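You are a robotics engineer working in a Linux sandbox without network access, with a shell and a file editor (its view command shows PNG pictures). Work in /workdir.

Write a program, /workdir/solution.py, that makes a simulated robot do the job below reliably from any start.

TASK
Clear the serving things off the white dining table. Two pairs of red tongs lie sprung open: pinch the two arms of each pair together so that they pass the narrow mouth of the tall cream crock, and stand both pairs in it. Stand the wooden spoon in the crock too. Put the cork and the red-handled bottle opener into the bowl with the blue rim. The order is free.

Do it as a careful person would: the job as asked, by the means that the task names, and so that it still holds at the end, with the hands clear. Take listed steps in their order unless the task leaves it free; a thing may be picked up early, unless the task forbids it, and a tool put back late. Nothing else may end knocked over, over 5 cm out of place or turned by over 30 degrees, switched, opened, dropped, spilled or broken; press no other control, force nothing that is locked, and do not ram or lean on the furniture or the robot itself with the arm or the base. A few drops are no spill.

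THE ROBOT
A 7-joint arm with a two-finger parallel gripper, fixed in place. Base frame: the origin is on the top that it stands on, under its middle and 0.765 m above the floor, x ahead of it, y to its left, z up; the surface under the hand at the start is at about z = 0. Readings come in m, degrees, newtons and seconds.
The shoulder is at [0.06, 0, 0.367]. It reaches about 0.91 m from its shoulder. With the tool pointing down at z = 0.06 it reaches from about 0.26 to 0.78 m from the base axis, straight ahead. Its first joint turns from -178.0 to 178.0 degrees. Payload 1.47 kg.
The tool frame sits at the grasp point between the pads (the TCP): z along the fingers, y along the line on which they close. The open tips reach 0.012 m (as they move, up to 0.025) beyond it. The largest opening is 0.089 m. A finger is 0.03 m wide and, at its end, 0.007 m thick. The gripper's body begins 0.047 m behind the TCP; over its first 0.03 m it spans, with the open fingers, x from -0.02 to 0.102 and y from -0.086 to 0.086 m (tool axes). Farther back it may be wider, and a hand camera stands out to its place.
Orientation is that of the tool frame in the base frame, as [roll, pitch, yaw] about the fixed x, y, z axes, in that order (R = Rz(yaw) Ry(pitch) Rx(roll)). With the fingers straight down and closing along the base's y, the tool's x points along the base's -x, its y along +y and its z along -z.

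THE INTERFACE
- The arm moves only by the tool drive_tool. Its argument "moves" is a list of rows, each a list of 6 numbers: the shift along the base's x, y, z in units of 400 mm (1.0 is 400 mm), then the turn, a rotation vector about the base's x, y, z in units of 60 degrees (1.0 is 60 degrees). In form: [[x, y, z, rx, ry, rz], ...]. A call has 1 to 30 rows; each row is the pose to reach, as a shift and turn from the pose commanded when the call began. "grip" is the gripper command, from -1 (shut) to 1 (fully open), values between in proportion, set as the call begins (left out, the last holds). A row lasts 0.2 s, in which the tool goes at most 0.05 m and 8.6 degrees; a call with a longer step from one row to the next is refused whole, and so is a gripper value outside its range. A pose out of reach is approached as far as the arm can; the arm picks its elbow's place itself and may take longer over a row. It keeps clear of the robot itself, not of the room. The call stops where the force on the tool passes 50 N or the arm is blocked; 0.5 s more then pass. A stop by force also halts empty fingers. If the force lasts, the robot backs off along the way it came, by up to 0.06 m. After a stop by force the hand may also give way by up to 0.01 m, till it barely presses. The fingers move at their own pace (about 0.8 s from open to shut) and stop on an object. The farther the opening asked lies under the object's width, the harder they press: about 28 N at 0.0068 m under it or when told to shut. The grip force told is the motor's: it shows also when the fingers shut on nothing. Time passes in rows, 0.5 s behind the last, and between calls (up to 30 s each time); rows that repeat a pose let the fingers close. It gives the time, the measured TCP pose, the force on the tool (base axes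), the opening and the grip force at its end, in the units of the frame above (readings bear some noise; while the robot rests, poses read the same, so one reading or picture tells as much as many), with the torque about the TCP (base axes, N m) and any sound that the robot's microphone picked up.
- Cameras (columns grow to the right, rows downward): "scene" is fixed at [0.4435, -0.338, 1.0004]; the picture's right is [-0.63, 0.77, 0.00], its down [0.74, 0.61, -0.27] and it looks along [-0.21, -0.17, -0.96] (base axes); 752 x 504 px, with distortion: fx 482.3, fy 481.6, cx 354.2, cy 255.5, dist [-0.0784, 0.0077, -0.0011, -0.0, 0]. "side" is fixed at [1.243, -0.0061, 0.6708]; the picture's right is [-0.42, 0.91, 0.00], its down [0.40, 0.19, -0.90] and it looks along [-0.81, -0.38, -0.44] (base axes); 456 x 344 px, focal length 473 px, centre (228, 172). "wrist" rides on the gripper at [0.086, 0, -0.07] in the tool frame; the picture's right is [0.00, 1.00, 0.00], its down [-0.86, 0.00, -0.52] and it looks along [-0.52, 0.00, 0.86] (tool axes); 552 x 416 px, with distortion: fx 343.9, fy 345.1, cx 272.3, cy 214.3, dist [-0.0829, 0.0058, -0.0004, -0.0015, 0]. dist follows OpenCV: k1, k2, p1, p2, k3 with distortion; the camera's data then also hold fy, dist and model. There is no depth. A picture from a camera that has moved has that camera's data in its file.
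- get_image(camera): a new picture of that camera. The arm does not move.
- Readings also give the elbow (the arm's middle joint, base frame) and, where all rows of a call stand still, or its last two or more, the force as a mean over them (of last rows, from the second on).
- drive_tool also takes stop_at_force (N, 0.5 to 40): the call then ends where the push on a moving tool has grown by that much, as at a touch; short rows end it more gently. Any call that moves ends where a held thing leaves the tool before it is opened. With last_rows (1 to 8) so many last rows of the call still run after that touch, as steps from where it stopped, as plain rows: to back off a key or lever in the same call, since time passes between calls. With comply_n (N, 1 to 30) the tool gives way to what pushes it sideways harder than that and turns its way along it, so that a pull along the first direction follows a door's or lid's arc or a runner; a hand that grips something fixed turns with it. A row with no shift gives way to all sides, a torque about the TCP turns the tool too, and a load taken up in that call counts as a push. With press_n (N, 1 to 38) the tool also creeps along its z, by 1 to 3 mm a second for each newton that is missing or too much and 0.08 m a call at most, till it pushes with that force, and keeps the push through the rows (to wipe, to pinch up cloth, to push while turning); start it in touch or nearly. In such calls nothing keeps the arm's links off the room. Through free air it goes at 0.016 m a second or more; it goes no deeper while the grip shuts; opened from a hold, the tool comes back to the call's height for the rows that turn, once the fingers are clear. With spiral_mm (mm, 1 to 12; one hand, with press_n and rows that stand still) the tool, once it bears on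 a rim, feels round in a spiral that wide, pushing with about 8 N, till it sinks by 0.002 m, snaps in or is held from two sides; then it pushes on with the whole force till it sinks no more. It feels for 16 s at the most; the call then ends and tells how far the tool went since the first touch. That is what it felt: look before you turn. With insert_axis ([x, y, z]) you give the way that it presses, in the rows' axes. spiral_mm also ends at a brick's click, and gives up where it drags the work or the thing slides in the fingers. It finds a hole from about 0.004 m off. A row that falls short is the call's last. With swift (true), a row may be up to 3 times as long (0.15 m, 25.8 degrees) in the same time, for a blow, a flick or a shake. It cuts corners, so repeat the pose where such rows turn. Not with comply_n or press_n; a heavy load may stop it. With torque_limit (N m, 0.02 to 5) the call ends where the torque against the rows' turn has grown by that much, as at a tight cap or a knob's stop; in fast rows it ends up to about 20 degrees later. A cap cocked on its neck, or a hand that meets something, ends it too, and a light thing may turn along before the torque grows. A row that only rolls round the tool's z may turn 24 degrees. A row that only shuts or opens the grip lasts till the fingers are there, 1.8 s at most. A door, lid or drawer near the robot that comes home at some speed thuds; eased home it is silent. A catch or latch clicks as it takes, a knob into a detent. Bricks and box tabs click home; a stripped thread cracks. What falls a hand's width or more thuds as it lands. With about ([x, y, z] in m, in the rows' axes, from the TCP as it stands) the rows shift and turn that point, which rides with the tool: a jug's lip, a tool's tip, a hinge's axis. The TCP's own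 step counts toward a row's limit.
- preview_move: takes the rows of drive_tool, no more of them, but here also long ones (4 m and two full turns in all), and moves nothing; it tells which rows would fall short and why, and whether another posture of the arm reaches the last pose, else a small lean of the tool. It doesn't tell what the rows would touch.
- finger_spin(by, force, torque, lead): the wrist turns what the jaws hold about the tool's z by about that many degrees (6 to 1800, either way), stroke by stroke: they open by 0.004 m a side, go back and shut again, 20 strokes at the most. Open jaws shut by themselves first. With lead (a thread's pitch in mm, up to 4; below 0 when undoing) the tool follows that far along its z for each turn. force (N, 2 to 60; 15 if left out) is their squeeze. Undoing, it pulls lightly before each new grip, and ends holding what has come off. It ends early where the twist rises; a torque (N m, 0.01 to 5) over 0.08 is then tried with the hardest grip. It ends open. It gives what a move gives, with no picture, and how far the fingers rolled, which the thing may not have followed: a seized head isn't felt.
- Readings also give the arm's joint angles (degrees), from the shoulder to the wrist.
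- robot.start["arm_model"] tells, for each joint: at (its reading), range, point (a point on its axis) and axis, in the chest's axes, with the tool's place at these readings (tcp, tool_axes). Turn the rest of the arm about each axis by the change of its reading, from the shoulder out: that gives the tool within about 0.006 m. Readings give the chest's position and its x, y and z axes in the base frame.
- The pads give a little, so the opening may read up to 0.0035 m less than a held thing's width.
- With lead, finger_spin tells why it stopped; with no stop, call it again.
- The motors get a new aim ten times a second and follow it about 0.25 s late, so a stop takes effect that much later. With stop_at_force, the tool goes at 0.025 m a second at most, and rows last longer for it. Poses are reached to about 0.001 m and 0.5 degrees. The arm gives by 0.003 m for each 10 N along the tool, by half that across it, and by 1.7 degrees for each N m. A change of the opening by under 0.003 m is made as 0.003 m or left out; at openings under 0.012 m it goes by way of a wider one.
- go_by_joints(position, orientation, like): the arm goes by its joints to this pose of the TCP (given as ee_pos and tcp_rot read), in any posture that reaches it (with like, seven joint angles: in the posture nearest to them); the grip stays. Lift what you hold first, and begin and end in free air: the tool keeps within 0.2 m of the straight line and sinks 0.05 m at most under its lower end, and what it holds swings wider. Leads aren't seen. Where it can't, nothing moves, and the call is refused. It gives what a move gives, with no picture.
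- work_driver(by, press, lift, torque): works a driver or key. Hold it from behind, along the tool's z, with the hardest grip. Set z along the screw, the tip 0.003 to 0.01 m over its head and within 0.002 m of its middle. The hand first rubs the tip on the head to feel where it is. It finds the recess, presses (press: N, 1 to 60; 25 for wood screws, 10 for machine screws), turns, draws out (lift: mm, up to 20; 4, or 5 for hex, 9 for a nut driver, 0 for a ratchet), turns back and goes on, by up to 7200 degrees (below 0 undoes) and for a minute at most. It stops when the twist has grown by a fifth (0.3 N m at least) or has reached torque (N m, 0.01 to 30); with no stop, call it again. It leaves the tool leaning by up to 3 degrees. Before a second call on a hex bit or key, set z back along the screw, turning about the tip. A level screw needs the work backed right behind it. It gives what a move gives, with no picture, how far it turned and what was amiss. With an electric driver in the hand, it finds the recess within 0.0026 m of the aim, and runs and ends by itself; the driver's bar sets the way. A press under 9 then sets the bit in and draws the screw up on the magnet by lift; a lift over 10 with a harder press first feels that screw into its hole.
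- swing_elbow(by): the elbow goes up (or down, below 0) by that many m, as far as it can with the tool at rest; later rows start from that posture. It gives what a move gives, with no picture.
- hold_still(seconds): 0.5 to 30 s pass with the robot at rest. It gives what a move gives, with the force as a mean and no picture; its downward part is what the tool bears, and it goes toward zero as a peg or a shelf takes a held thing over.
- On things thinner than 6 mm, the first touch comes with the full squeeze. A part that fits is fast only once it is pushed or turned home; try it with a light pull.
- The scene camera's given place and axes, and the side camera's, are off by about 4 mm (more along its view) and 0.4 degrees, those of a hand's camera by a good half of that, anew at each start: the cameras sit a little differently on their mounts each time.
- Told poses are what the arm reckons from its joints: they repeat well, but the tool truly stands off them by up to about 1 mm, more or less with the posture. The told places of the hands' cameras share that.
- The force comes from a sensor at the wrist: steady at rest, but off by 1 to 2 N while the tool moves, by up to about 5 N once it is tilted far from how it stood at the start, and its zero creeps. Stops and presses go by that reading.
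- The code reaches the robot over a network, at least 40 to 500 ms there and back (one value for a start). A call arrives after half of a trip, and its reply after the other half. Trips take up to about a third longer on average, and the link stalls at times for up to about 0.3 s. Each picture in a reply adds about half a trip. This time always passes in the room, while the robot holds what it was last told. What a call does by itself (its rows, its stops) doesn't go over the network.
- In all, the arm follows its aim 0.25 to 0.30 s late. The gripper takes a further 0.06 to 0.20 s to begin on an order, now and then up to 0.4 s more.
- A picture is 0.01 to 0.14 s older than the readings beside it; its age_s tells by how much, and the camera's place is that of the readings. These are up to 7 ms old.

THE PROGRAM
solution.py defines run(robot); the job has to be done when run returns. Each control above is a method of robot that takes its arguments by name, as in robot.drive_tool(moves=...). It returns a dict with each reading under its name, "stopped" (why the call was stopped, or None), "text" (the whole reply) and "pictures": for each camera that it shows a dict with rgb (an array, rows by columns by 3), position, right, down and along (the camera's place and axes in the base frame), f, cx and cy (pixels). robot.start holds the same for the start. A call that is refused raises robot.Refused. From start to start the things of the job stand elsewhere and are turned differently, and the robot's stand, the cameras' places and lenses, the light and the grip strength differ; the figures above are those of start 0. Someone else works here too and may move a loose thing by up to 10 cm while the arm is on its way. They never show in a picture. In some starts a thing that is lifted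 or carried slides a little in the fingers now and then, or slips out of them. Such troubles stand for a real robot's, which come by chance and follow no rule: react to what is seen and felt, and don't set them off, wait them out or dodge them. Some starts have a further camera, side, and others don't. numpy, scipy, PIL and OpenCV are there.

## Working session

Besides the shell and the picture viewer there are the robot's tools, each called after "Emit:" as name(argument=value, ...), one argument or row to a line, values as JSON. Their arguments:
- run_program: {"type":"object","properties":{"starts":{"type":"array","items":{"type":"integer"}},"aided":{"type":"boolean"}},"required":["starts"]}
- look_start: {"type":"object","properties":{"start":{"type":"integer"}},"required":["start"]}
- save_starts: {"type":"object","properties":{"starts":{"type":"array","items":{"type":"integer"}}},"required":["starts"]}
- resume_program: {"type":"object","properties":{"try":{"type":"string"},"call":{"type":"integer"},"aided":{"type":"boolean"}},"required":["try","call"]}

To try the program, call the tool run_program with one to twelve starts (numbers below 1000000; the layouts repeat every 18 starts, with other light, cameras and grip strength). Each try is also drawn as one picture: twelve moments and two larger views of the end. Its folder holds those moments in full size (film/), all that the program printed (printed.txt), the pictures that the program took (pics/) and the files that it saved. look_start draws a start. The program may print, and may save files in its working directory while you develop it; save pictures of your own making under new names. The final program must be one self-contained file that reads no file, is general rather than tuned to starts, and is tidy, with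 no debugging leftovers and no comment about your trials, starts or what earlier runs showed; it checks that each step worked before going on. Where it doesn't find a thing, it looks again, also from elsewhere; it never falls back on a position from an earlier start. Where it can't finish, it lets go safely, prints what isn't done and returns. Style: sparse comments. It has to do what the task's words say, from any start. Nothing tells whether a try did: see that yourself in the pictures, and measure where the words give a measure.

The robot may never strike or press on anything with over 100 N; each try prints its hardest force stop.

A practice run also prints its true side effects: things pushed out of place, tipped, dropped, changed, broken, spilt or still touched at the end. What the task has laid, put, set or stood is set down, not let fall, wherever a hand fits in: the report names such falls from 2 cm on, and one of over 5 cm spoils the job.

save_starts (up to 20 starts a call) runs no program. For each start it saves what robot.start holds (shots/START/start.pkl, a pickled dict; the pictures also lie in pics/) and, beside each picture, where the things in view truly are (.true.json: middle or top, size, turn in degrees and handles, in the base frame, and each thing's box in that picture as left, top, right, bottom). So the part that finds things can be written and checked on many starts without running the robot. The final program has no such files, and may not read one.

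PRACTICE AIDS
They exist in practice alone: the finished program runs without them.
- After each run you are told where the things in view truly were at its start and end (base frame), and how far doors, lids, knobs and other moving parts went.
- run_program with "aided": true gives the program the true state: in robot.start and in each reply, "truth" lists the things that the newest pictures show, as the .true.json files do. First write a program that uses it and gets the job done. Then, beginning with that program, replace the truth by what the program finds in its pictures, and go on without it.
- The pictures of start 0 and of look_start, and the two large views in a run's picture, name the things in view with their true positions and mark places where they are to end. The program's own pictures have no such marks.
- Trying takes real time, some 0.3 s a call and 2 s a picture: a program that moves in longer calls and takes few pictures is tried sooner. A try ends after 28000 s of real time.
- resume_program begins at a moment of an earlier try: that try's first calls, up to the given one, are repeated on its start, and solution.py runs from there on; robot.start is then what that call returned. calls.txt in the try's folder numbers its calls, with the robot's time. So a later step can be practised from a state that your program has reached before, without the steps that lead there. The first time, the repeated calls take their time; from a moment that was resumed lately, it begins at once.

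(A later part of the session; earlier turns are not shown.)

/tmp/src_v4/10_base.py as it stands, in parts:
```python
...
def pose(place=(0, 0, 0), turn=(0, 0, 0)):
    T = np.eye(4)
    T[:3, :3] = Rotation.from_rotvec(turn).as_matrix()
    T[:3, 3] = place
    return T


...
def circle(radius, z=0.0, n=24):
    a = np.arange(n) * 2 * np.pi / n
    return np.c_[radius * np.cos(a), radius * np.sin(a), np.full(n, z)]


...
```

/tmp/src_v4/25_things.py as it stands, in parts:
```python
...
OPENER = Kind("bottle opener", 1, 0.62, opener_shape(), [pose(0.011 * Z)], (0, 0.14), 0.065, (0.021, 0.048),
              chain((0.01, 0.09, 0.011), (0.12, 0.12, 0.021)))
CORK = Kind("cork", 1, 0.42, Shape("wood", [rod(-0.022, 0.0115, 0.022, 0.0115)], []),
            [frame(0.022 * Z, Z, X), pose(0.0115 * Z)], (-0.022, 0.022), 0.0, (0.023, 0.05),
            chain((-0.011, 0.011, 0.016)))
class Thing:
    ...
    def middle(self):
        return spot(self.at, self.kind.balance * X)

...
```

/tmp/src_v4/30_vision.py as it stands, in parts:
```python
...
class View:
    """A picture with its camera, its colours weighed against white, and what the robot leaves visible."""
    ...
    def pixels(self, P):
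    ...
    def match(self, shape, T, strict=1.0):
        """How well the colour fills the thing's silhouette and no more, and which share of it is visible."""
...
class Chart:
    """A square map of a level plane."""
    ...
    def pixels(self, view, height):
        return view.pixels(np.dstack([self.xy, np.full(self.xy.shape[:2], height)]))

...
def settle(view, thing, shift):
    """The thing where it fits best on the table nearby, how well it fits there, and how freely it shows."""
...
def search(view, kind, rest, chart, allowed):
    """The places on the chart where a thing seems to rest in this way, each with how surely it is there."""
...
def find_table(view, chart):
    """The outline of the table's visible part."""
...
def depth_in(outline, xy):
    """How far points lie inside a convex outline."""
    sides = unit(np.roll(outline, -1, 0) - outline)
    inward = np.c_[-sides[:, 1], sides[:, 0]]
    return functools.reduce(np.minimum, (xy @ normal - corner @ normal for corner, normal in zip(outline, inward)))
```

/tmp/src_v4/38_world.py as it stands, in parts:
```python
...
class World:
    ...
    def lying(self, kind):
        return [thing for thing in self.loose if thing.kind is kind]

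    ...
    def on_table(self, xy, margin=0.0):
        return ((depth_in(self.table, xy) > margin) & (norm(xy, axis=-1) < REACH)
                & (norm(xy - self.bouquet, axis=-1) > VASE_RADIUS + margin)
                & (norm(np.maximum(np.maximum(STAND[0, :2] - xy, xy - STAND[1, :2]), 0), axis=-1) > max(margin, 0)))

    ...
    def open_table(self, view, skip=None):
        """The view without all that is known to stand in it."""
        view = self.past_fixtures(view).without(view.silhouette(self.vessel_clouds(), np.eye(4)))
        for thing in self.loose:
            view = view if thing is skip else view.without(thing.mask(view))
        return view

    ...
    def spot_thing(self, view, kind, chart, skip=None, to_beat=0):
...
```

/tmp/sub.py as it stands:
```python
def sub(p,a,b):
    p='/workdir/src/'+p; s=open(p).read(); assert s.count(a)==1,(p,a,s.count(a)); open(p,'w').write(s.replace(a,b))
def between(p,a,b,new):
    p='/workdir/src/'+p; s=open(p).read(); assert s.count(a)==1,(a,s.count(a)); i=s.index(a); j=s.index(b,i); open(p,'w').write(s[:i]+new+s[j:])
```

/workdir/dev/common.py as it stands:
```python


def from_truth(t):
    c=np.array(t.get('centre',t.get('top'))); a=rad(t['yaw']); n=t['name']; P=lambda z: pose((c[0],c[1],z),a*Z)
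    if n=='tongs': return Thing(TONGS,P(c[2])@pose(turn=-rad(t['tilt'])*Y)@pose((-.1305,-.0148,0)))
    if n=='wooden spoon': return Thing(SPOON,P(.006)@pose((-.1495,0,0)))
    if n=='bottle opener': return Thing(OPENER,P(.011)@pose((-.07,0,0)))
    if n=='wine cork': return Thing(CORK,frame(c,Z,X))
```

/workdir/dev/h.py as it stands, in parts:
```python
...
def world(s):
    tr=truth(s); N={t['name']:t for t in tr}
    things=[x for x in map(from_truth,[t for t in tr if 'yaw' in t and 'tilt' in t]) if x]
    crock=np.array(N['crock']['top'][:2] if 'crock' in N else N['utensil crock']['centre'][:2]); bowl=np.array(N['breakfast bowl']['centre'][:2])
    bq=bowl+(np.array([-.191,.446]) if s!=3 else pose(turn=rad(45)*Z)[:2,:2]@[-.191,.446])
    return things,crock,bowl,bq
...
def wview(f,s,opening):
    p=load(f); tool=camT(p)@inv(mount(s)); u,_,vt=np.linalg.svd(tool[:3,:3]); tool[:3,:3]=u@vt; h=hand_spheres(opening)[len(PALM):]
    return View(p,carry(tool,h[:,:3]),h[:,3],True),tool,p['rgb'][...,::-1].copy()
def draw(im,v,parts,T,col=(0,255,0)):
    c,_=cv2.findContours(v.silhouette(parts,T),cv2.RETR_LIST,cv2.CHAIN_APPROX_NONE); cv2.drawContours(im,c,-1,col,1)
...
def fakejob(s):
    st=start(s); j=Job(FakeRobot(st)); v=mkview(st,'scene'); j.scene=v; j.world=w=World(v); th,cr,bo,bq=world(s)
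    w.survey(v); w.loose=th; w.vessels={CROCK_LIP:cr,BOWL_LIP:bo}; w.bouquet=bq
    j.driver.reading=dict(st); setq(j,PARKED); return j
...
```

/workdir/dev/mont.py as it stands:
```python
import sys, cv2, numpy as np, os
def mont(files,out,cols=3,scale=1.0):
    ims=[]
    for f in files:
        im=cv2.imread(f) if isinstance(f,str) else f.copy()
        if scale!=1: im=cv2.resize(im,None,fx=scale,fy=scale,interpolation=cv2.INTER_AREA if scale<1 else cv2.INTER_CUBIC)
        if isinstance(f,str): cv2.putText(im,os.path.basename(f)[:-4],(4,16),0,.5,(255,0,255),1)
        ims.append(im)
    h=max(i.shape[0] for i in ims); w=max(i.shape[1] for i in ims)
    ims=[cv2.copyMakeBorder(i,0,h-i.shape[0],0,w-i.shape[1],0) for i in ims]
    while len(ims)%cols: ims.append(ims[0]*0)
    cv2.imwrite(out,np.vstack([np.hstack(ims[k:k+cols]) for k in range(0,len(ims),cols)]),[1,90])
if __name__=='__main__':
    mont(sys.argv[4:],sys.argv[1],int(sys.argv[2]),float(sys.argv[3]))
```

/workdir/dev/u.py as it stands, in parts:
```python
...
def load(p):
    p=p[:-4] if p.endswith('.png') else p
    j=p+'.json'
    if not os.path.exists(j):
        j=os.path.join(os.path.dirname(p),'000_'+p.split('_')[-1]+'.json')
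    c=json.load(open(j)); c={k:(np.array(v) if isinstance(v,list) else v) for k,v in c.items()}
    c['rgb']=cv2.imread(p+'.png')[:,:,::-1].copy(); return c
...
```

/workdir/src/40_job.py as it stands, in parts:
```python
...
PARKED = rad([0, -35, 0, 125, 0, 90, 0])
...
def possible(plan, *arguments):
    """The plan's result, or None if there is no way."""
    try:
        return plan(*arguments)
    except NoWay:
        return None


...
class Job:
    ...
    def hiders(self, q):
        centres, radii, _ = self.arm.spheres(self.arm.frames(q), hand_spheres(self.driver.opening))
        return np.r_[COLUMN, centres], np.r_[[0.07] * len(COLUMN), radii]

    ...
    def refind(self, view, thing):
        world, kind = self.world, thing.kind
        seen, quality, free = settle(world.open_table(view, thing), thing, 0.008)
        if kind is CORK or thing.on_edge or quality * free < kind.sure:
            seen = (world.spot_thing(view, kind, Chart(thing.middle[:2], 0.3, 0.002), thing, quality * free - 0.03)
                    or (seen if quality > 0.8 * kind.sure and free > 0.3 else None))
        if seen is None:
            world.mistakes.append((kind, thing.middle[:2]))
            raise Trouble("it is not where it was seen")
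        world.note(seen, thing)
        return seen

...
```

```bash
cd /workdir && cat > /tmp/t313.py <<'E'
exec(open('/workdir/dev/h.py').read())
R='/workdir/runs/033_start313/pics/'
j=fakejob(313%18); w=j.world
for t in w.loose: print(t.kind.name,t.middle)
print(w.vessels)
w.loose=[t for t in w.loose if t.kind is not OPENER]
cork=w.lying(CORK)[0]
for n in ('064','072','068'):
    v,tool,im=wview(R+n+'_wrist.png',313,0.05)
    seen,q,free=settle(w.open_table(v,cork),cork,0.008)
    print(n,'tool',tool[:3,3],'settle',seen.middle,q,free)
    view=w.open_table(v,cork)
    for rank,rest in enumerate(CORK.rests):
        for t,qq in search(view,CORK,rest,Chart(cork.middle[:2],0.3,0.002),lambda xy:w.on_table(xy,0.003)):
            print('   ',rank,t.middle,qq)
E
python3 /tmp/t313.py
python3 - <<'E'
import cv2,numpy as np
ims=[]
for n in ['067_scene','071_wrist','074_wrist','076_wrist','079_scene','085_wrist']:
    im=cv2.resize(cv2.imread(f'/workdir/runs/033_start309/pics/{n}.png'),(440,330),interpolation=cv2.INTER_AREA)
    cv2.putText(im,n,(5,20),0,.6,(0,255,255),2)
    ims.append(im)
cv2.imwrite('/workdir/v/c309.jpg',np.vstack([np.hstack(ims[i:i+3]) for i in range(0,6,3)]))
E
```

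```text
cork [ 0.434 -0.444  0.022]
bottle opener [ 0.0315 -0.5695  0.011 ]
wooden spoon [ 0.173 -0.591  0.006]
tongs [ 0.4105 -0.3246  0.0125]
tongs [ 0.2835 -0.2826  0.015 ]
{Rim(name='crock', layer='shade', height=0.2, radius=0.042, cues=((0.034, 0.25, 0.3), (0.039, 0.1, 0.35), (0.0445, 0.06, 0.35)), sure=0.36): array([ 0.475, -0.574]), Rim(name='bowl', layer='blue', height=0.065, radius=0.0655, cues=((0.0595, 0.04, 0.6), (0.0715, 0.04, 0.4)), sure=0.48): array([ 0.184, -0.778])}
064 tool [ 0.4277 -0.4394  0.1231] settle [ 0.4327 -0.4441  0.022 ] 0.65566224 1
    0 [ 0.4327 -0.4438  0.022 ] 0.6595884
    1 [ 0.4233 -0.4492  0.0115] 0.38994223
    1 [ 0.4361 -0.4313  0.0115] 0.38143957
072 tool [ 0.4342 -0.4391  0.1228] settle [ 0.4327 -0.4443  0.022 ] 0.64672816 1
    0 [ 0.4322 -0.4438  0.022 ] 0.65388626
    1 [ 0.4364 -0.4497  0.0115] 0.3913576
068 tool [ 0.6283 -0.4048  0.099 ] settle [ 0.4358 -0.4433  0.022 ] 0.55149573 1
    0 [ 0.4361 -0.4437  0.022 ] 0.55303097
    0 [ 0.4347 -0.4439  0.022 ] 0.5621219
    1 [ 0.4251 -0.4436  0.0115] 0.55385786
    1 [ 0.4251 -0.4436  0.0115] 0.5536008
    1 [ 0.4515 -0.4465  0.0115] 0.26301637
```

View /workdir/v/c309.jpg

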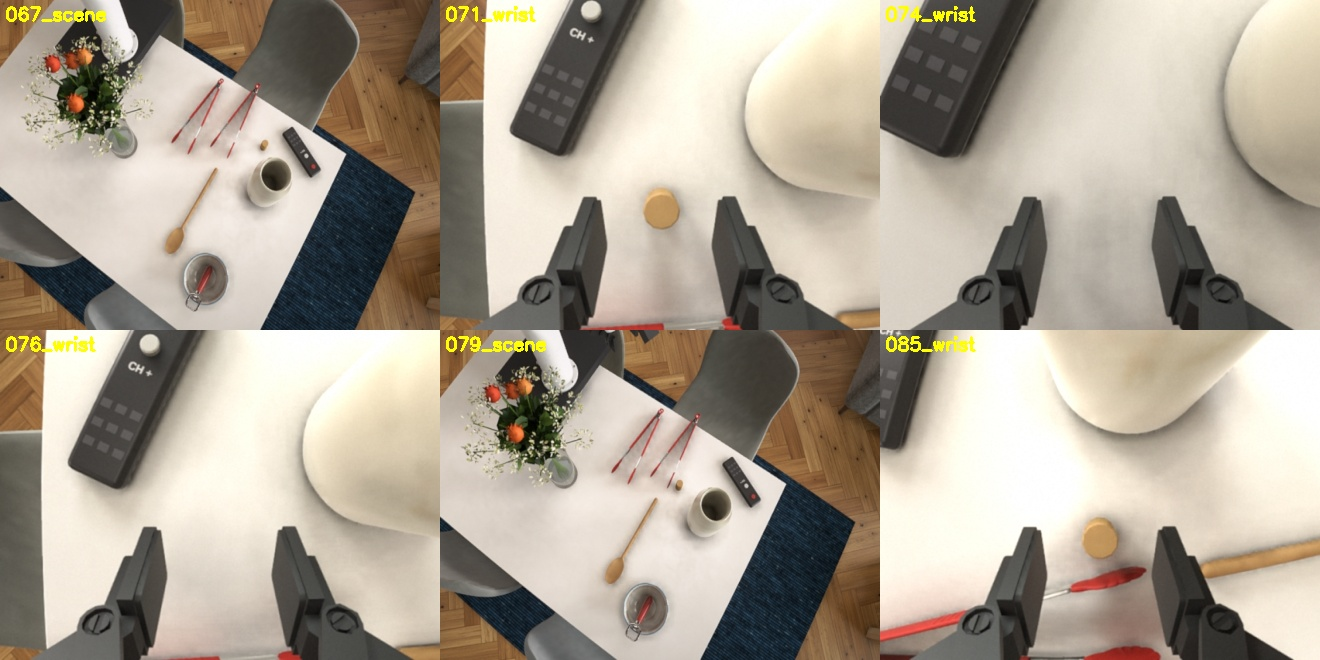

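```bash
cd /workdir && sed -n 60,130p runs/033_start313/calls.txt | tr '\n' ';'; echo; sed -n 1,125p src/35_plan.py; sed -n 235,262p src/40_job.py
```

```text
60 166.7 s drive_tool;61 169.2 s drive_tool;62 169.5 s get_image;63 176.8 s drive_tool;64 179.3 s drive_tool;65 179.5 s get_image;66 184.9 s drive_tool;67 185.2 s get_image;68 196.6 s drive_tool;69 198.4 s go_by_joints;70 200.1 s go_by_joints;71 201.8 s go_by_joints;72 202.1 s get_image;73 209.2 s drive_tool;74 211.7 s drive_tool;75 212.0 s get_image;76 221.7 s drive_tool;77 224.2 s drive_tool;78 224.5 s get_image;79 233.6 s drive_tool;80 236.3 s drive_tool;81 236.6 s get_image;82 243.3 s drive_tool;83 244.9 s go_by_joints;84 246.4 s go_by_joints;85 246.7 s get_image;86 255.9 s drive_tool;87 257.7 s go_by_joints;88 259.4 s go_by_joints;89 259.7 s get_image;90 264.5 s drive_tool;91 264.8 s get_image;92 275.9 s drive_tool;93 279.8 s drive_tool;94 280.1 s get_image;95 286.7 s drive_tool;96 288.2 s go_by_joints;97 289.9 s go_by_joints;98 290.2 s get_image;99 292.4 s go_by_joints;100 293.8 s go_by_joints;101 295.3 s go_by_joints;102 296.9 s go_by_joints;103 297.2 s get_image;104 308.7 s drive_tool;105 313.0 s drive_tool;106 313.3 s get_image;107 317.9 s drive_tool;108 318.1 s get_image;109 320.3 s drive_tool;110 322.5 s drive_tool;111 325.8 s go_by_joints;112 327.3 s go_by_joints;113 328.8 s go_by_joints;114 329.1 s get_image;115 330.6 s drive_tool;116 334.9 s drive_tool;117 337.7 s drive_tool;118 338.0 s get_image;119 339.8 s drive_tool;120 342.9 s drive_tool;121 343.2 s get_image;122 345.1 s go_by_joints;123 346.6 s go_by_joints;124 348.1 s go_by_joints;125 349.6 s go_by_joints;126 351.2 s go_by_joints;127 351.4 s get_image;128 356.8 s drive_tool;129 361.3 s drive_tool;130 361.6 s get_image;


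# ---------------------------------------------------------------- ways to take and to set down

Slot = collections.namedtuple("Slot", "entry leans")
# Lines in the crock, by their offsets at the floor and at the rim: ahead of the hand and to its left.
# Each thing enters behind the last and is leant forward to keep the mouth free; the second tongs lean
# back and aside, so that the two hinges pass each other.
SPOON_SLOT = Slot(((0.008, 0), (0.002, 0)), [((0.008, 0), (0.017, 0.021))])
TONGS_SLOTS = (Slot(((-0.026, -0.004), (-0.013, -0.003)), [((-0.02, -0.003), (0.018, -0.006))]),
               Slot(((-0.026, 0), (-0.015, 0)), [((-0.013, -0.003), (-0.024, 0.012)), ((-0.025, 0), (-0.022, -0.014)),
                                                 ((-0.022, 0), (-0.024, 0.01))]))
HOVER = 0.23
BOWL_RELEASE = 0.01


def about(point, turn):
    return pose(point) @ pose(turn=turn) @ pose(-np.asarray(point))


def shifted(T, shift):
    return pose(shift) @ T


def track_to(T, back):
    return np.stack([shifted(T, back), shifted(T, back / 2), T], -3)


def carried(kind, grip):
    return np.c_[carry(grip, kind.spheres[:, :3]), kind.spheres[:, 3:]]


def cork_grips(thing, bearings, heights, lowest):
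    """Tool poses, with prices, that come to the cork from these directions."""
    choices = itertools.product(bearings, (90, 75, 60, 48, 38, 29), (1, -1), heights)
    return [(tool_on(thing.middle + up * Z, heading(a), rad(pitch), flip, lowest + up), abs(pitch - 70) / 100 + 8 * up)
            for a, pitch, flip, up in choices]


def lying_grips(thing, final):
    """Tool poses, with prices, across a lying thing; one for the crock is taken slantwise at its back end."""
    kind, along, lift = thing.kind, unit(thing.at[:3, 0] * (1, 1, 0)), 0
    pitches, flips, ideal = (35, 45, 60, 75, 90, 105, 120, 135, 145), (1, -1), (kind.balance, 90, 100)
    rolls = (0, -10, 10, -18, 18) if final else (0, -15, 15, -28, 28)
    if kind is CORK:
        stations = (0,)
    elif kind is OPENER:
        stations, ideal = (0.025, 0.04, 0.055, 0.07) + (0.01,) * (not final), (0.045, 90, 100)
    elif thing.on_edge:
        stations, rolls, lift = () if final else (0.03, 0.06, 0.09, 0.115, 0.15), (0, -15, 15), 0.009
    elif final:
        stations, rolls = (0.08, 0.07, 0.06) if kind is SPOON else (0.03,), (0,)
        pitches, flips, ideal = (54, 59, 64, 68), (-1,), (stations[0], 68 if kind is SPOON else 63, 12)
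    else:
        stations = (0.03, 0.06, 0.09, 0.115, 0.145, 0.17) + (0.195,) * (kind is SPOON)
    tools = []
    for station, pitch, roll, flip in itertools.product(stations, pitches, rolls, flips):
        point = spot(thing.at, station * X) + lift * Z
        lowest = 0.001 + lift + (kind.span / 2 + 0.005) * abs(np.sin(rad(roll)))
        tools.append((about(point, rad(roll) * along) @ tool_on(point, along, rad(pitch), flip, lowest),
                      6 * abs(station - ideal[0]) + abs(pitch - ideal[1]) / ideal[2] + abs(roll) / 40))
    return tools


def grips(thing, final):
    """Ways to take the thing. Those that are not final only serve to lay it elsewhere; a cork is taken by its ends."""
    x, y, z = thing.at[:3, 0]
    if abs(z) > 0.7:
        tools = cork_grips(thing, rad(np.arange(0, 360, 10)), (0, 0.015), 0.009)
    elif thing.kind is CORK and not final:
        tools = cork_grips(thing, np.arctan2(y, x) + rad(np.r_[30:151:10, 210:331:10]), (0,), 0.002)
    else:
        tools = lying_grips(thing, final)
    return gather([(track_to(T, 0.07 * unit(Z - slant * T[:3, 2])), price + 0.05 * slant)
                   for T, price in tools for slant in (0, 3)])


def grip_of(thing, tool):
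    """The thing's pose in the tool once the pads have centred it; a cork's y axis is laid along the tool's."""
    grip = inv(tool) @ thing.at
    place, along = grip[:3, 3] * (1, 0, 1), grip[:3, 0] * (1, 0, 1)
    if thing.kind is CORK and norm(along) < 0.9:
        return frame(place, Y, X)
    return frame(place, along, np.cross(along, Y) if thing.kind is CORK else grip[:3, 2])


def widths(kind, grip):
    """The thing's width in this grip, and an opening wide enough to come down around it."""
    if kind is CORK and abs(grip[1, 0]) > 0.7:
        return 0.044, 0.066
    if kind is TONGS and abs(grip[1, 2]) > 0.7:
        return 0.018, 0.038
    return kind.held_width, kind.span + (kind is TONGS) * max(inv(grip)[0, 3] - 0.03, 0) * 2 * TONGS_OPEN


def followed(track, before, now):
    """The track moved along with its thing, or None if the thing lies much otherwise than before."""
    a, b = before.at[:3, 0], now.at[:3, 0]
    if a @ b < np.cos(rad(8)) or norm(now.middle - before.middle) > 0.025:
        return None
    return shifted(about(before.middle, np.cross(a, b)[2] * Z), (now.middle - before.middle) * (1, 1, 0)) @ track


@functools.cache
def bowl_poses(kind):
    """Poses in which the thing touches the inside of a bowl at the origin, priced by how far it would settle.

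    The opener is longer than the bowl is wide, so it goes in slantwise with one end on the bottom."""
    if kind is CORK:
        places = [(0, 0), *circle(0.02, 0, 8)[:, :2], *circle(0.03, 0, 12)[:, :2], *circle(0.037, 0, 12)[:, :2]]
        choices = itertools.product(range(-180, 180, 15), (0,), places)
    else:
        choices = [(side * slope, roll, (-side * out, 0)) for side, slope, roll, out in itertools.product(
            (1, -1), (27, 33, 39, 46), (0, -20, 20, -35, 35), (0.018, 0.027, 0.036))]
    poses, prices = [], []
    for slope, roll, place in choices:
        T = pose((*place, 0), rad(slope) * Y) @ pose(turn=rad(roll) * X) @ pose(-(kind.back + kind.tip) / 2 * X)
        cloud = carry(T, kind.cloud)
        radius = norm(cloud[:, :2], axis=1)
        T = raised(T, (np.where(radius < 0.069, np.interp(radius, *BOWL_INSIDE.T), 0) - cloud[:, 2]).max())
        for a, drop in itertools.product(rad(np.arange(0, 360, 15)), (0.002, 0.007, 0.012)):
            poses.append(pose(drop * Z, a * Z) @ T)
            prices.append(50 * (spot(T, kind.balance * X)[2] + drop) + abs(roll) / 100)
    return np.array(poses), np.array(prices) - min(prices)

        kind, world = thing.kind, self.world
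        room, ways = world.room(thing), grips(thing, final)
        if not len(ways.prices):
            raise NoWay("it cannot be taken as it lies")

        def hand_for(track):
            return gripping(*np.linspace(*widths(kind, grip_of(thing, track[-1])), 3))

        hand = hand_for(ways.tracks[0])
        if final and kind in FOR_BOWL:
            task, prices = self.bowl_task(kind), {}
            able, _ = self.planner.shortlist(room, ways, hand, len(ways.prices))
            ways = Ways(ways.tracks[able], ways.prices[able])
            for k, track in enumerate(ways.tracks):
                grip = grip_of(thing, track[-1])
                key = (*np.round(9 * grip[:3, 0]), round(100 * inv(grip)[0, 3]))
                if key not in prices:
                    best, price = self.planner.shortlist(*task(grip), 1)
                    prices[key] = min(price[best], default=np.inf)
                ways.prices[k] += prices[key]

        def accept(track):
            onward = self.plan_bowl if kind in FOR_BOWL else self.plan_crock
            return (room.hand_gap(track, hand_for(track)).min() >= 0
                    and (not final or possible(onward, kind, grip_of(thing, track[-1]))))

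        return self.choose(room, ways, hand, accept)
```

```bash
cd /workdir && sed -n 1,235p src/40_job.py
```

```text
# ---------------------------------------------------------------- the job

ORDER = (OPENER, CORK, SPOON, TONGS)
PARKED = rad([0, -35, 0, 125, 0, 90, 0])
COLUMN = np.array([(0.06, 0, z) for z in (0.13, 0.19, 0.25)])
CLEAR_HEIGHT = 0.56
RIM_OPENING = 0.032
PATIENCE = 9
Held = collections.namedtuple("Held", "kind grip")


def possible(plan, *arguments):
    """The plan's result, or None if there is no way."""
    try:
        return plan(*arguments)
    except NoWay:
        return None


def gripping(*openings):
    """The hand's spheres for work close to the table, with the fingers at each of these openings."""
    fingers = np.concatenate([hand_spheres(opening)[len(PALM):] for opening in openings])
    return np.r_[hand_spheres(OPEN)[:len(PALM)], fingers - (0, 0, 0, 0.0015, 0)]


class Job:
    def __init__(self, robot):
        self.robot = robot
        self.mishaps = (Trouble, robot.Refused, ValueError, cv2.error)
        self.arm = Arm(robot.start)
        self.planner = Planner(self.arm)
        self.driver = Driver(robot, self.arm)
        eye = robot.start["pictures"]["wrist"]
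        self.mount = inv(self.driver.tool) @ frame(eye["position"], eye["right"], eye["along"])
        self.scene_shift, self.aligned = np.zeros(3), False
        self.drawn, self.missed_grips = np.zeros(2), 0
        self.world = self.scene = self.held = self.as_taken = self.bearing = self.behind_crock = None

    # ------------------------------------------------------------ moving

    def hand(self):
        hand = hand_spheres(self.driver.opening)
        return np.r_[hand, carried(*self.held)] if self.held else hand

    def holding(self):
        return self.held is not None and self.driver.opening > 0.55 * self.held.kind.held_width

    def checked(self, stopped):
        if self.held and not self.holding():
            raise Trouble("it slipped out of the fingers")
        if stopped:
            raise Trouble(f"the arm was stopped ({stopped})")

    def move(self, poses, speed=0.12, guard=None):
        self.checked(self.driver.through(poses, speed, guard))

    def feel(self, poses, speed, force):
        """Moves until something is touched; tells whether it was."""
        touched = self.driver.through(poses, speed, force) is not None
        self.checked(None)
        return touched

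    def choose(self, room, ways, hand, accept=None):
        """The best way that the arm can follow, and the posture to begin it in."""
        refused = set()
        for way, q in self.planner.offers(room, ways, hand, self.driver.joints):
            if way not in refused:
                if accept is None or accept(ways.tracks[way]):
                    return ways.tracks[way], q
                refused.add(way)
                if len(refused) == 14:
                    break
        raise NoWay("the arm cannot get there")

    def clear(self, room, poses, hand, leeway):
        return self.planner.straight(room, self.driver.joints, poses, hand)[0].min() > -leeway

    def go(self, q, opening=None):
        """Goes to this posture: quickly where there is ample room, feeling its way where there is not."""
        room, now = self.world.room(), self.driver.joints
        start = self.planner.standoff(room, now, self.hand())
        if start is not now:
            self.move([self.arm.tool_at(start)], 0.025, 10)
        if opening:
            self.driver.grip(opening)
        end = self.planner.standoff(room, q, self.hand())
        self.travel(end)
        if end is not q:
            self.move([self.arm.tool_at(q)], 0.025, 8)

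    def travel(self, q):
        room, hand, target = self.world.room(), self.hand(), self.arm.tool_at(q)

        def toll(tools):
            xy = carry(tools @ self.held.grip, self.held.kind.balance * X[None])[:, 0, :2]
            return 4 * ramp(-depth_in(self.world.table, xy), -0.12, 0).mean()

        for _ in range(4):
            gaps, end = self.planner.straight(room, self.driver.joints, [target], hand)
            if self.arm.apart(end, q) < 0.035 and gaps.min() > min(gaps[0], gaps[-1], 0.02) - 0.003:
                return self.move([target], 0.16)
            if self.follow(self.planner.route(room, self.driver.joints, q, hand, toll if self.held else None)):
                return
        raise NoWay("the arm does not keep to its way")

    def follow(self, waypoints):
        """Joint moves in short legs; tells whether the elbow and wrist kept to them."""
        for a, b in zip(waypoints, waypoints[1:]):
            legs = np.linspace(a, b, int(np.abs((b - a) * JOINT_WEIGHT).max() / rad(30)) + 2)
            for start, end in zip(legs, legs[1:]):
                self.checked(self.driver.swing(start, end))
                if self.arm.apart(self.driver.joints, end) > 0.035:
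                    return False
        return True

    def withdraw(self):
        """Backs the hand out into free air."""
        room = self.world.room()
        for _ in range(3 if self.held else 1):
            tool = self.driver.tool
            if room.hand_gap(tool, self.hand()) > AMPLE:
                return
            goals = [shifted(tool, 0.09 * unit(up * Z - back * tool[:3, 2])) for up, back in ((1, 0), (1, 1), (0, 1))]
            gaps = [self.planner.straight(room, self.driver.joints, [T], self.hand())[0] for T in goals]
            self.driver.through([goals[np.argmax([g.mean() + g.min() for g in gaps])]], 0.025, 10)

    # ------------------------------------------------------------ looking

    def hiders(self, q):
        centres, radii, _ = self.arm.spheres(self.arm.frames(q), hand_spheres(self.driver.opening))
        return np.r_[COLUMN, centres], np.r_[[0.07] * len(COLUMN), radii]

    def scene_view(self):
        picture = dict(self.robot.get_image(camera="scene")["pictures"]["scene"])
        picture["position"] = picture["position"] + self.scene_shift
        self.scene = View(picture, *self.hiders(self.driver.joints), False)
        return self.scene

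    def wrist_view(self):
        fingers = hand_spheres(self.driver.opening)[len(PALM):]
        picture = self.robot.get_image(camera="wrist")["pictures"]["wrist"]
        return View(picture, carry(self.driver.tool, fingers[:, :3]), fingers[:, 3], True)

    def table_points(self):
        xy = self.world.chart.xy[::10, ::10].reshape(-1, 2)
        xy = xy[self.world.on_table(xy)]
        return np.c_[xy, np.zeros(len(xy))]

    def park(self):
        """Folds the arm away where it hides least of the table."""
        now = self.driver.joints
        pixels = self.scene.pixels(self.table_points())
        postures = np.array([PARKED + (a, 0, 0, 0, 0, 0, now[6]) for a in rad(np.arange(-160, 161, 10))])
        postures = postures[self.world.room().arm_gap(self.arm, postures, self.hand()) > 0.02]
        self.go(min(postures, key=lambda q: sample(self.scene.balls(*self.hiders(q)).astype("f"), pixels).mean()
                    + 0.03 * abs(q[0] - now[0])))

    def peer_at(self, point, distances):
        """A picture of this place from the hand's camera."""
        room, ways = self.world.room(emptied=CROCK_LIP), []
        for a, pitch, distance in itertools.product(rad(np.arange(0, 360, 30)), rad([88, 75, 60]), distances):
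            along = np.cos(pitch) * heading(a) - np.sin(pitch) * Z
            if room.gap(point - np.linspace(0.1, distance, 12)[:, None] * along, 0.02 * np.ones(12), 0) > 0:
                eye = frame(point - distance * along, np.cross(along, Z), along)
                ways.append(([eye @ inv(self.mount)], 1 - np.sin(pitch) + distance))
        self.go(self.choose(self.world.room(), gather(ways), hand_spheres(OPEN) + (0, 0, 0, 0, AMPLE))[1], OPEN)
        return self.wrist_view()

    def sweep(self, found):
        """Looks over the table on this side of the bouquet, first where the scene camera sees least."""
        world, points = self.world, self.table_points()
        points = points[(points[:, :2] - world.bouquet) @ unit(world.chart.middle - world.bouquet) > -0.03]
        worth = 1.2 - sample(world.open_table(self.scene).seen, self.scene.pixels(points))
        near = norm(points[:, None] - points, axis=-1) < 0.16
        for _ in range(7):
            best = np.argmax(near @ worth)
            worth[near[best]] = 0
            view = possible(self.peer_at, points[best], (0.42, 0.52))
            if view and found(view):
                return True
        return False

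    def peer_at_vessel(self, rim, distances):
        """Looks at the vessel's last place; tells whether it shows there or nearby."""
        known = self.world.vessels.get(rim)
        view = known is not None and possible(self.peer_at, np.r_[known, rim.height], distances)
        return bool(view) and self.world.spot_vessel(view, rim)

    def take_stock(self):
        world = self.world
        self.park()
        for rim in world.survey(self.scene_view()):
            # Things that stand in the crock hide its rim, so the full crock is not sought any further.
            if rim is CROCK_LIP and not any(world.unplaced(kind) or world.lying(kind) for kind in (SPOON, TONGS)):
                continue
            if not self.peer_at_vessel(rim, (0.3, 0.4)):
                self.sweep(lambda view: world.spot_vessel(view, rim, True))
        if not self.aligned:
            self.align_cameras()
            self.take_stock()

    def align_cameras(self):
        """Shifts the scene camera so that it agrees with the hand's camera about the vessels."""
        shifts, self.aligned = [], True
        for rim, before in list(self.world.vessels.items()):
            if self.peer_at_vessel(rim, (0.26, 0.32, 0.4)):
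                shifts.append(self.world.vessels[rim] - before)
        shifts = [shift for shift in shifts if norm(shift) < 0.025]
        if shifts:
            self.scene_shift[:2] = np.mean(shifts, 0)

    def find_vessel(self, view, rim):
        """Finds the vessel anew; tells how far it is from where it was."""
        before = self.world.vessels[rim]
        if not (self.world.spot_vessel(view, rim) or self.world.spot_vessel(self.scene_view(), rim)):
            raise Trouble(f"the {rim.name} is not where it was")
        return norm(self.world.vessels[rim] - before)

    def find_grip(self, view, wide):
        """Finds how the held thing sits in the fingers now."""
        (kind, grip), tool = self.held, self.driver.tool
        at, quality = in_hand(view, kind, tool @ grip, spot(tool, 0.01 * Z), wide)
        if quality < 0.5 and not wide:
            return self.find_grip(view, True)
        if quality >= 0.5:
            self.held = Held(kind, inv(tool) @ at)
        if quality < 0.5 or abs(self.held.grip[2, 0]) > 0.7:
            raise Trouble("it has turned too far in the fingers")

    # ------------------------------------------------------------ taking

    def plan_grip(self, thing, final):
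        kind, world = thing.kind, self.world
```

```bash
cd /workdir && cat > /tmp/t313b.py <<'E'
exec(open('/workdir/dev/h.py').read())
R='/workdir/runs/033_start313/pics/'
j=fakejob(313%18); w=j.world
def sv(n): return View(load(R+n+'_scene.png'),*j.hiders(PARKED),False)
w2=World(sv('000'))
for n in ('002','005','022','060'):
    w2.table=cv2.convexHull(np.r_[w2.table,find_table(sv(n),w2.chart)])[:,0]
    print(n,depth_in(w2.table,np.array([[0.63,-0.40]])),depth_in(w.table,np.array([[0.63,-0.40]])))
w.table=w2.table
w.loose=[t for t in w.loose if t.kind is not OPENER]
cork=w.lying(CORK)[0]
ims=[]
for n in ('064','072','080','092'):
    v,tool,im=wview(R+n+'_wrist.png',313,0.05)
    seen,q,free=settle(w.open_table(v,cork),cork,0.008)
    print(n,'tool',tool[:3,3],'settle',seen.middle,q,free)
    view=w.open_table(v,cork)
    for rank,rest in enumerate(CORK.rests):
        for t,qq in search(view,CORK,rest,Chart(cork.middle[:2],0.3,0.002),lambda xy:w.on_table(xy,0.003)):
            print('   ',rank,t.middle,qq, view.match(CORK.shape,t.at)); draw(im,v,CORK.shape.coloured,t.at,(0,255,0) if qq>.42 else (255,0,0))
    P=np.concatenate([np.linspace(a,b,200) for a,b in zip(w.table,np.roll(w.table,-1,0))])
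    for p in v.pixels(np.c_[P,np.zeros(len(P))]):
        if abs(p).max()<1000: cv2.circle(im,tuple(np.round(p).astype(int)),1,(255,0,255),-1)
    ims.append(im)
cv2.imwrite('/workdir/v/t.jpg',np.vstack([np.hstack(ims[:2]),np.hstack(ims[2:])]))
for n in ('068','076','084','096','100','109','114'):
    v,tool,im=wview(R+n+'_wrist.png',313,0.05); print(n,tool[:3,3],tool[:3,2])
E
python3 /tmp/t313b.py
```

```text
002 [0.0018] [-0.0064]
005 [0.0018] [-0.0064]
022 [0.0018] [-0.0064]
060 [0.0022] [-0.0064]
064 tool [ 0.4277 -0.4394  0.1231] settle [ 0.4327 -0.4441  0.022 ] 0.65566224 1
    0 [ 0.4327 -0.4438  0.022 ] 0.6595884 (np.float32(0.6595884), np.float32(1.0))
    0 [ 0.6626 -0.4364  0.022 ] 0.065808624 (np.float32(0.39461592), np.float32(0.16666667))
    1 [ 0.6315 -0.4073  0.0115] 0.76053786 (np.float32(0.7985647), np.float32(0.6666667))
    1 [ 0.6505 -0.426   0.0115] 0.4119277 (np.float32(0.6485729), np.float32(0.5))
    1 [ 0.4233 -0.4492  0.0115] 0.38994223 (np.float32(0.38994223), np.float32(1.0))
    1 [ 0.4361 -0.4313  0.0115] 0.38143957 (np.float32(0.38143957), np.float32(1.0))
072 tool [ 0.4342 -0.4391  0.1228] settle [ 0.4327 -0.4443  0.022 ] 0.64672816 1
    0 [ 0.4322 -0.4438  0.022 ] 0.65388626 (np.float32(0.65388626), np.float32(1.0))
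    1 [ 0.6329 -0.4089  0.0115] 0.76071596 (np.float32(0.76071596), np.float32(1.0))
    1 [ 0.6512 -0.4269  0.0115] 0.4685608 (np.float32(0.58763635), np.float32(1.0))
    1 [ 0.4364 -0.4497  0.0115] 0.3913576 (np.float32(0.3913576), np.float32(1.0))
    1 [ 0.6328 -0.4086  0.0115] 0.7651334 (np.float32(0.7651334), np.float32(1.0))
080 tool [ 0.435  -0.4396  0.1236] settle [ 0.4333 -0.445   0.022 ] 0.6745528 1
    0 [ 0.4328 -0.4444  0.022 ] 0.66919655 (np.float32(0.66919655), np.float32(1.0))
    0 [ 0.6675 -0.4409  0.022 ] 0.14657179 (np.float32(0.36371624), np.float32(0.5))
    1 [ 0.6338 -0.4097  0.0115] 0.76569736 (np.float32(0.76569736), np.float32(1.0))
    1 [ 0.652  -0.4278  0.0115] 0.45698184 (np.float32(0.58004725), np.float32(1.0))
    1 [ 0.4335 -0.4517  0.0115] 0.41111287 (np.float32(0.41111287), np.float32(1.0))
    1 [ 0.6338 -0.4097  0.0115] 0.7691987 (np.float32(0.7691987), np.float32(1.0))
092 tool [ 0.4264 -0.44    0.1233] settle [ 0.4327 -0.4444  0.022 ] 0.6837821 1
    0 [ 0.4325 -0.4443  0.022 ] 0.6849684 (np.float32(0.6849684), np.float32(1.0))
    0 [ 0.6673 -0.4414  0.022 ] 0.06531121 (np.float32(0.38459218), np.float32(0.16666667))
    1 [ 0.6314 -0.4073  0.0115] 0.76180965 (np.float32(0.79990005), np.float32(0.6666667))
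    1 [ 0.6544 -0.4301  0.0115] 0.41386142 (np.float32(0.643822), np.float32(0.5))
    1 [ 0.4332 -0.4521  0.0115] 0.40310785 (np.float32(0.40310785), np.float32(1.0))
    1 [ 0.6309 -0.4069  0.0115] 0.75134236 (np.float32(0.78890944), np.float32(0.6666667))
068 [ 0.6283 -0.4048  0.099 ] [ 0.1788 -0.1784 -0.9676]
076 [ 0.629  -0.4067  0.0987] [ 0.1885 -0.1788 -0.9657]
084 [ 0.63   -0.4072  0.0987] [ 0.1828 -0.1841 -0.9658]
096 [ 0.6276 -0.4045  0.0984] [ 0.1825 -0.187  -0.9653]
100 [ 0.4312 -0.435   0.107 ] [ 0.2552 -0.302  -0.9185]
109 [ 0.6284 -0.4044  0.0987] [ 0.1798 -0.1807 -0.967 ]
114 [ 0.4305 -0.4356  0.1071] [ 0.2527 -0.3069 -0.9176]
```

View /workdir/v/t.jpg

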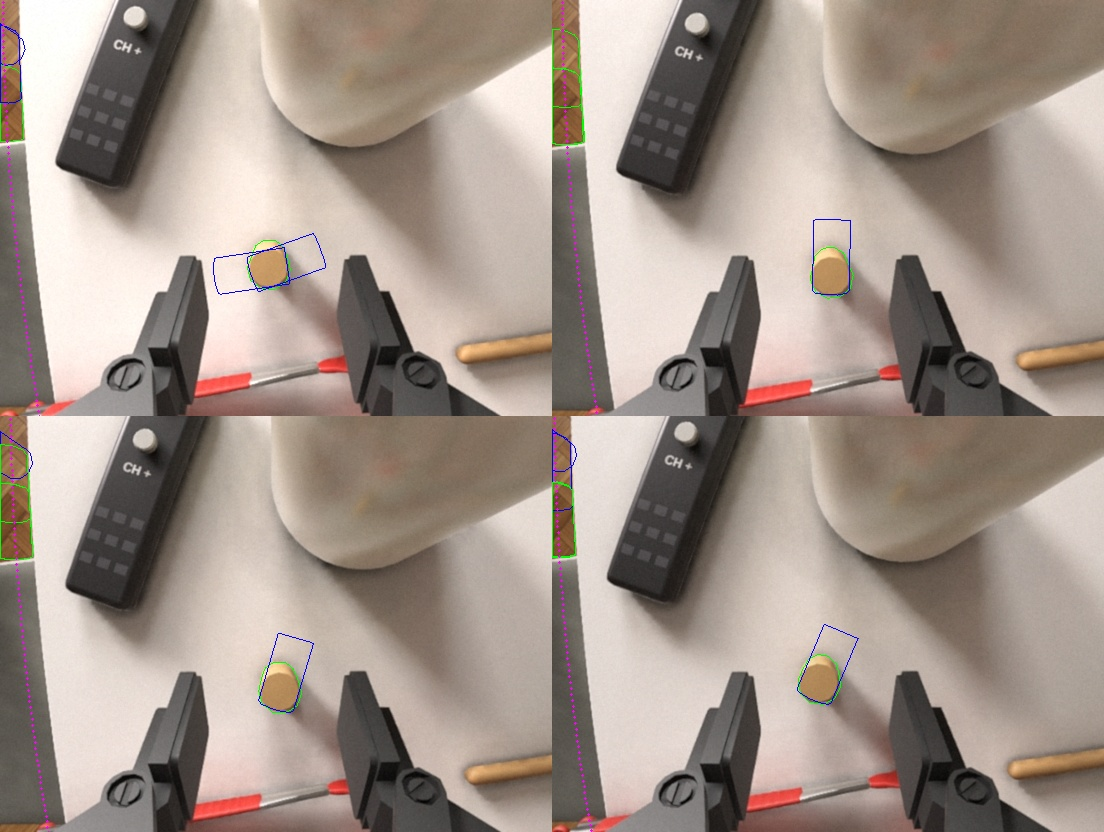

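```bash
cd /workdir && rm -rf /tmp/src_v5 && cp -r src /tmp/src_v5 && python3 - <<'E'
exec(open('/tmp/sub.py').read())
sub('40_job.py','''        if kind is CORK or thing.on_edge or quality * free < kind.sure:
            seen = (world.spot_thing(view, kind, Chart(thing.middle[:2], 0.3, 0.002), thing, quality * free - 0.03)
                    or (seen if quality > 0.8 * kind.sure and free > 0.3 else None))
''','''        missing = quality * free < kind.sure
        if missing or kind is CORK or thing.on_edge:
            chart = Chart(thing.middle[:2], 0.08 if kind is CORK and not missing else 0.3, 0.002)
            seen = (world.spot_thing(view, kind, chart, thing, quality * free - 0.03)
                    or (seen if quality > 0.8 * kind.sure and free > 0.3 else None))
''')
E
diff -r src /tmp/src_v5; cat > /tmp/t313c.py <<'E'
exec(open('/workdir/dev/h.py').read())
R='/workdir/runs/033_start313/pics/'
j=fakejob(313%18); w=j.world
def sv(n): return View(load(R+n+'_scene.png'),*j.hiders(PARKED),False)
w2=World(sv('000'))
for n in ('002','005','022','060'):
    w2.table=cv2.convexHull(np.r_[w2.table,find_table(sv(n),w2.chart)])[:,0]
w.table=w2.table
w.loose=[t for t in w.loose if t.kind is not OPENER]
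base=list(w.loose); cork=w.lying(CORK)[0]
for n in ('064','072','080','092','104','120','100','114'):
    v,tool,im=wview(R+n+'_wrist.png',313,0.05)
    for name,guess in (('standing',cork),('believed lying',Thing(CORK,pose((0.436,-0.44,0))@CORK.rests[1]))):
        w.loose=[t for t in base if t is not cork]+[guess]; w.mistakes=[]
        r=possible(j.refind,v,guess) if True else None
        print(n,name,r.middle,r.at[2,0])
E
python3 /tmp/t313c.py
```

```text
diff -r src/40_job.py /tmp/src_v5/40_job.py
266,269c266,267
<         missing = quality * free < kind.sure
<         if missing or kind is CORK or thing.on_edge:
<             chart = Chart(thing.middle[:2], 0.08 if kind is CORK and not missing else 0.3, 0.002)
<             seen = (world.spot_thing(view, kind, chart, thing, quality * free - 0.03)
---
>         if kind is CORK or thing.on_edge or quality * free < kind.sure:
>             seen = (world.spot_thing(view, kind, Chart(thing.middle[:2], 0.3, 0.002), thing, quality * free - 0.03)
064 standing [ 0.4327 -0.4438  0.022 ] 0.9999999999999999
064 believed lying [ 0.6315 -0.4073  0.0115] 0.0
072 standing [ 0.4322 -0.4438  0.022 ] 1.0
072 believed lying [ 0.6328 -0.4086  0.0115] 0.0
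080 standing [ 0.4328 -0.4444  0.022 ] 0.9999999999999999
080 believed lying [ 0.6338 -0.4097  0.0115] 0.0
092 standing [ 0.4325 -0.4443  0.022 ] 0.9999999999999998
092 believed lying [ 0.6314 -0.4073  0.0115] 0.0
104 standing [ 0.4326 -0.4442  0.022 ] 0.9999999999999998
104 believed lying [ 0.4326 -0.4442  0.022 ] 0.9999999999999998
120 standing [ 0.4328 -0.4441  0.022 ] 0.9999999999999999
120 believed lying [ 0.6317 -0.4073  0.0115] 0.0
100 standing [ 0.4331 -0.4431  0.022 ] 0.9999999999999999
100 believed lying [ 0.4331 -0.4431  0.022 ] 0.9999999999999999
114 standing [ 0.4326 -0.4434  0.022 ] 0.9999999999999999
114 believed lying [ 0.4326 -0.4434  0.022 ] 0.9999999999999999
```

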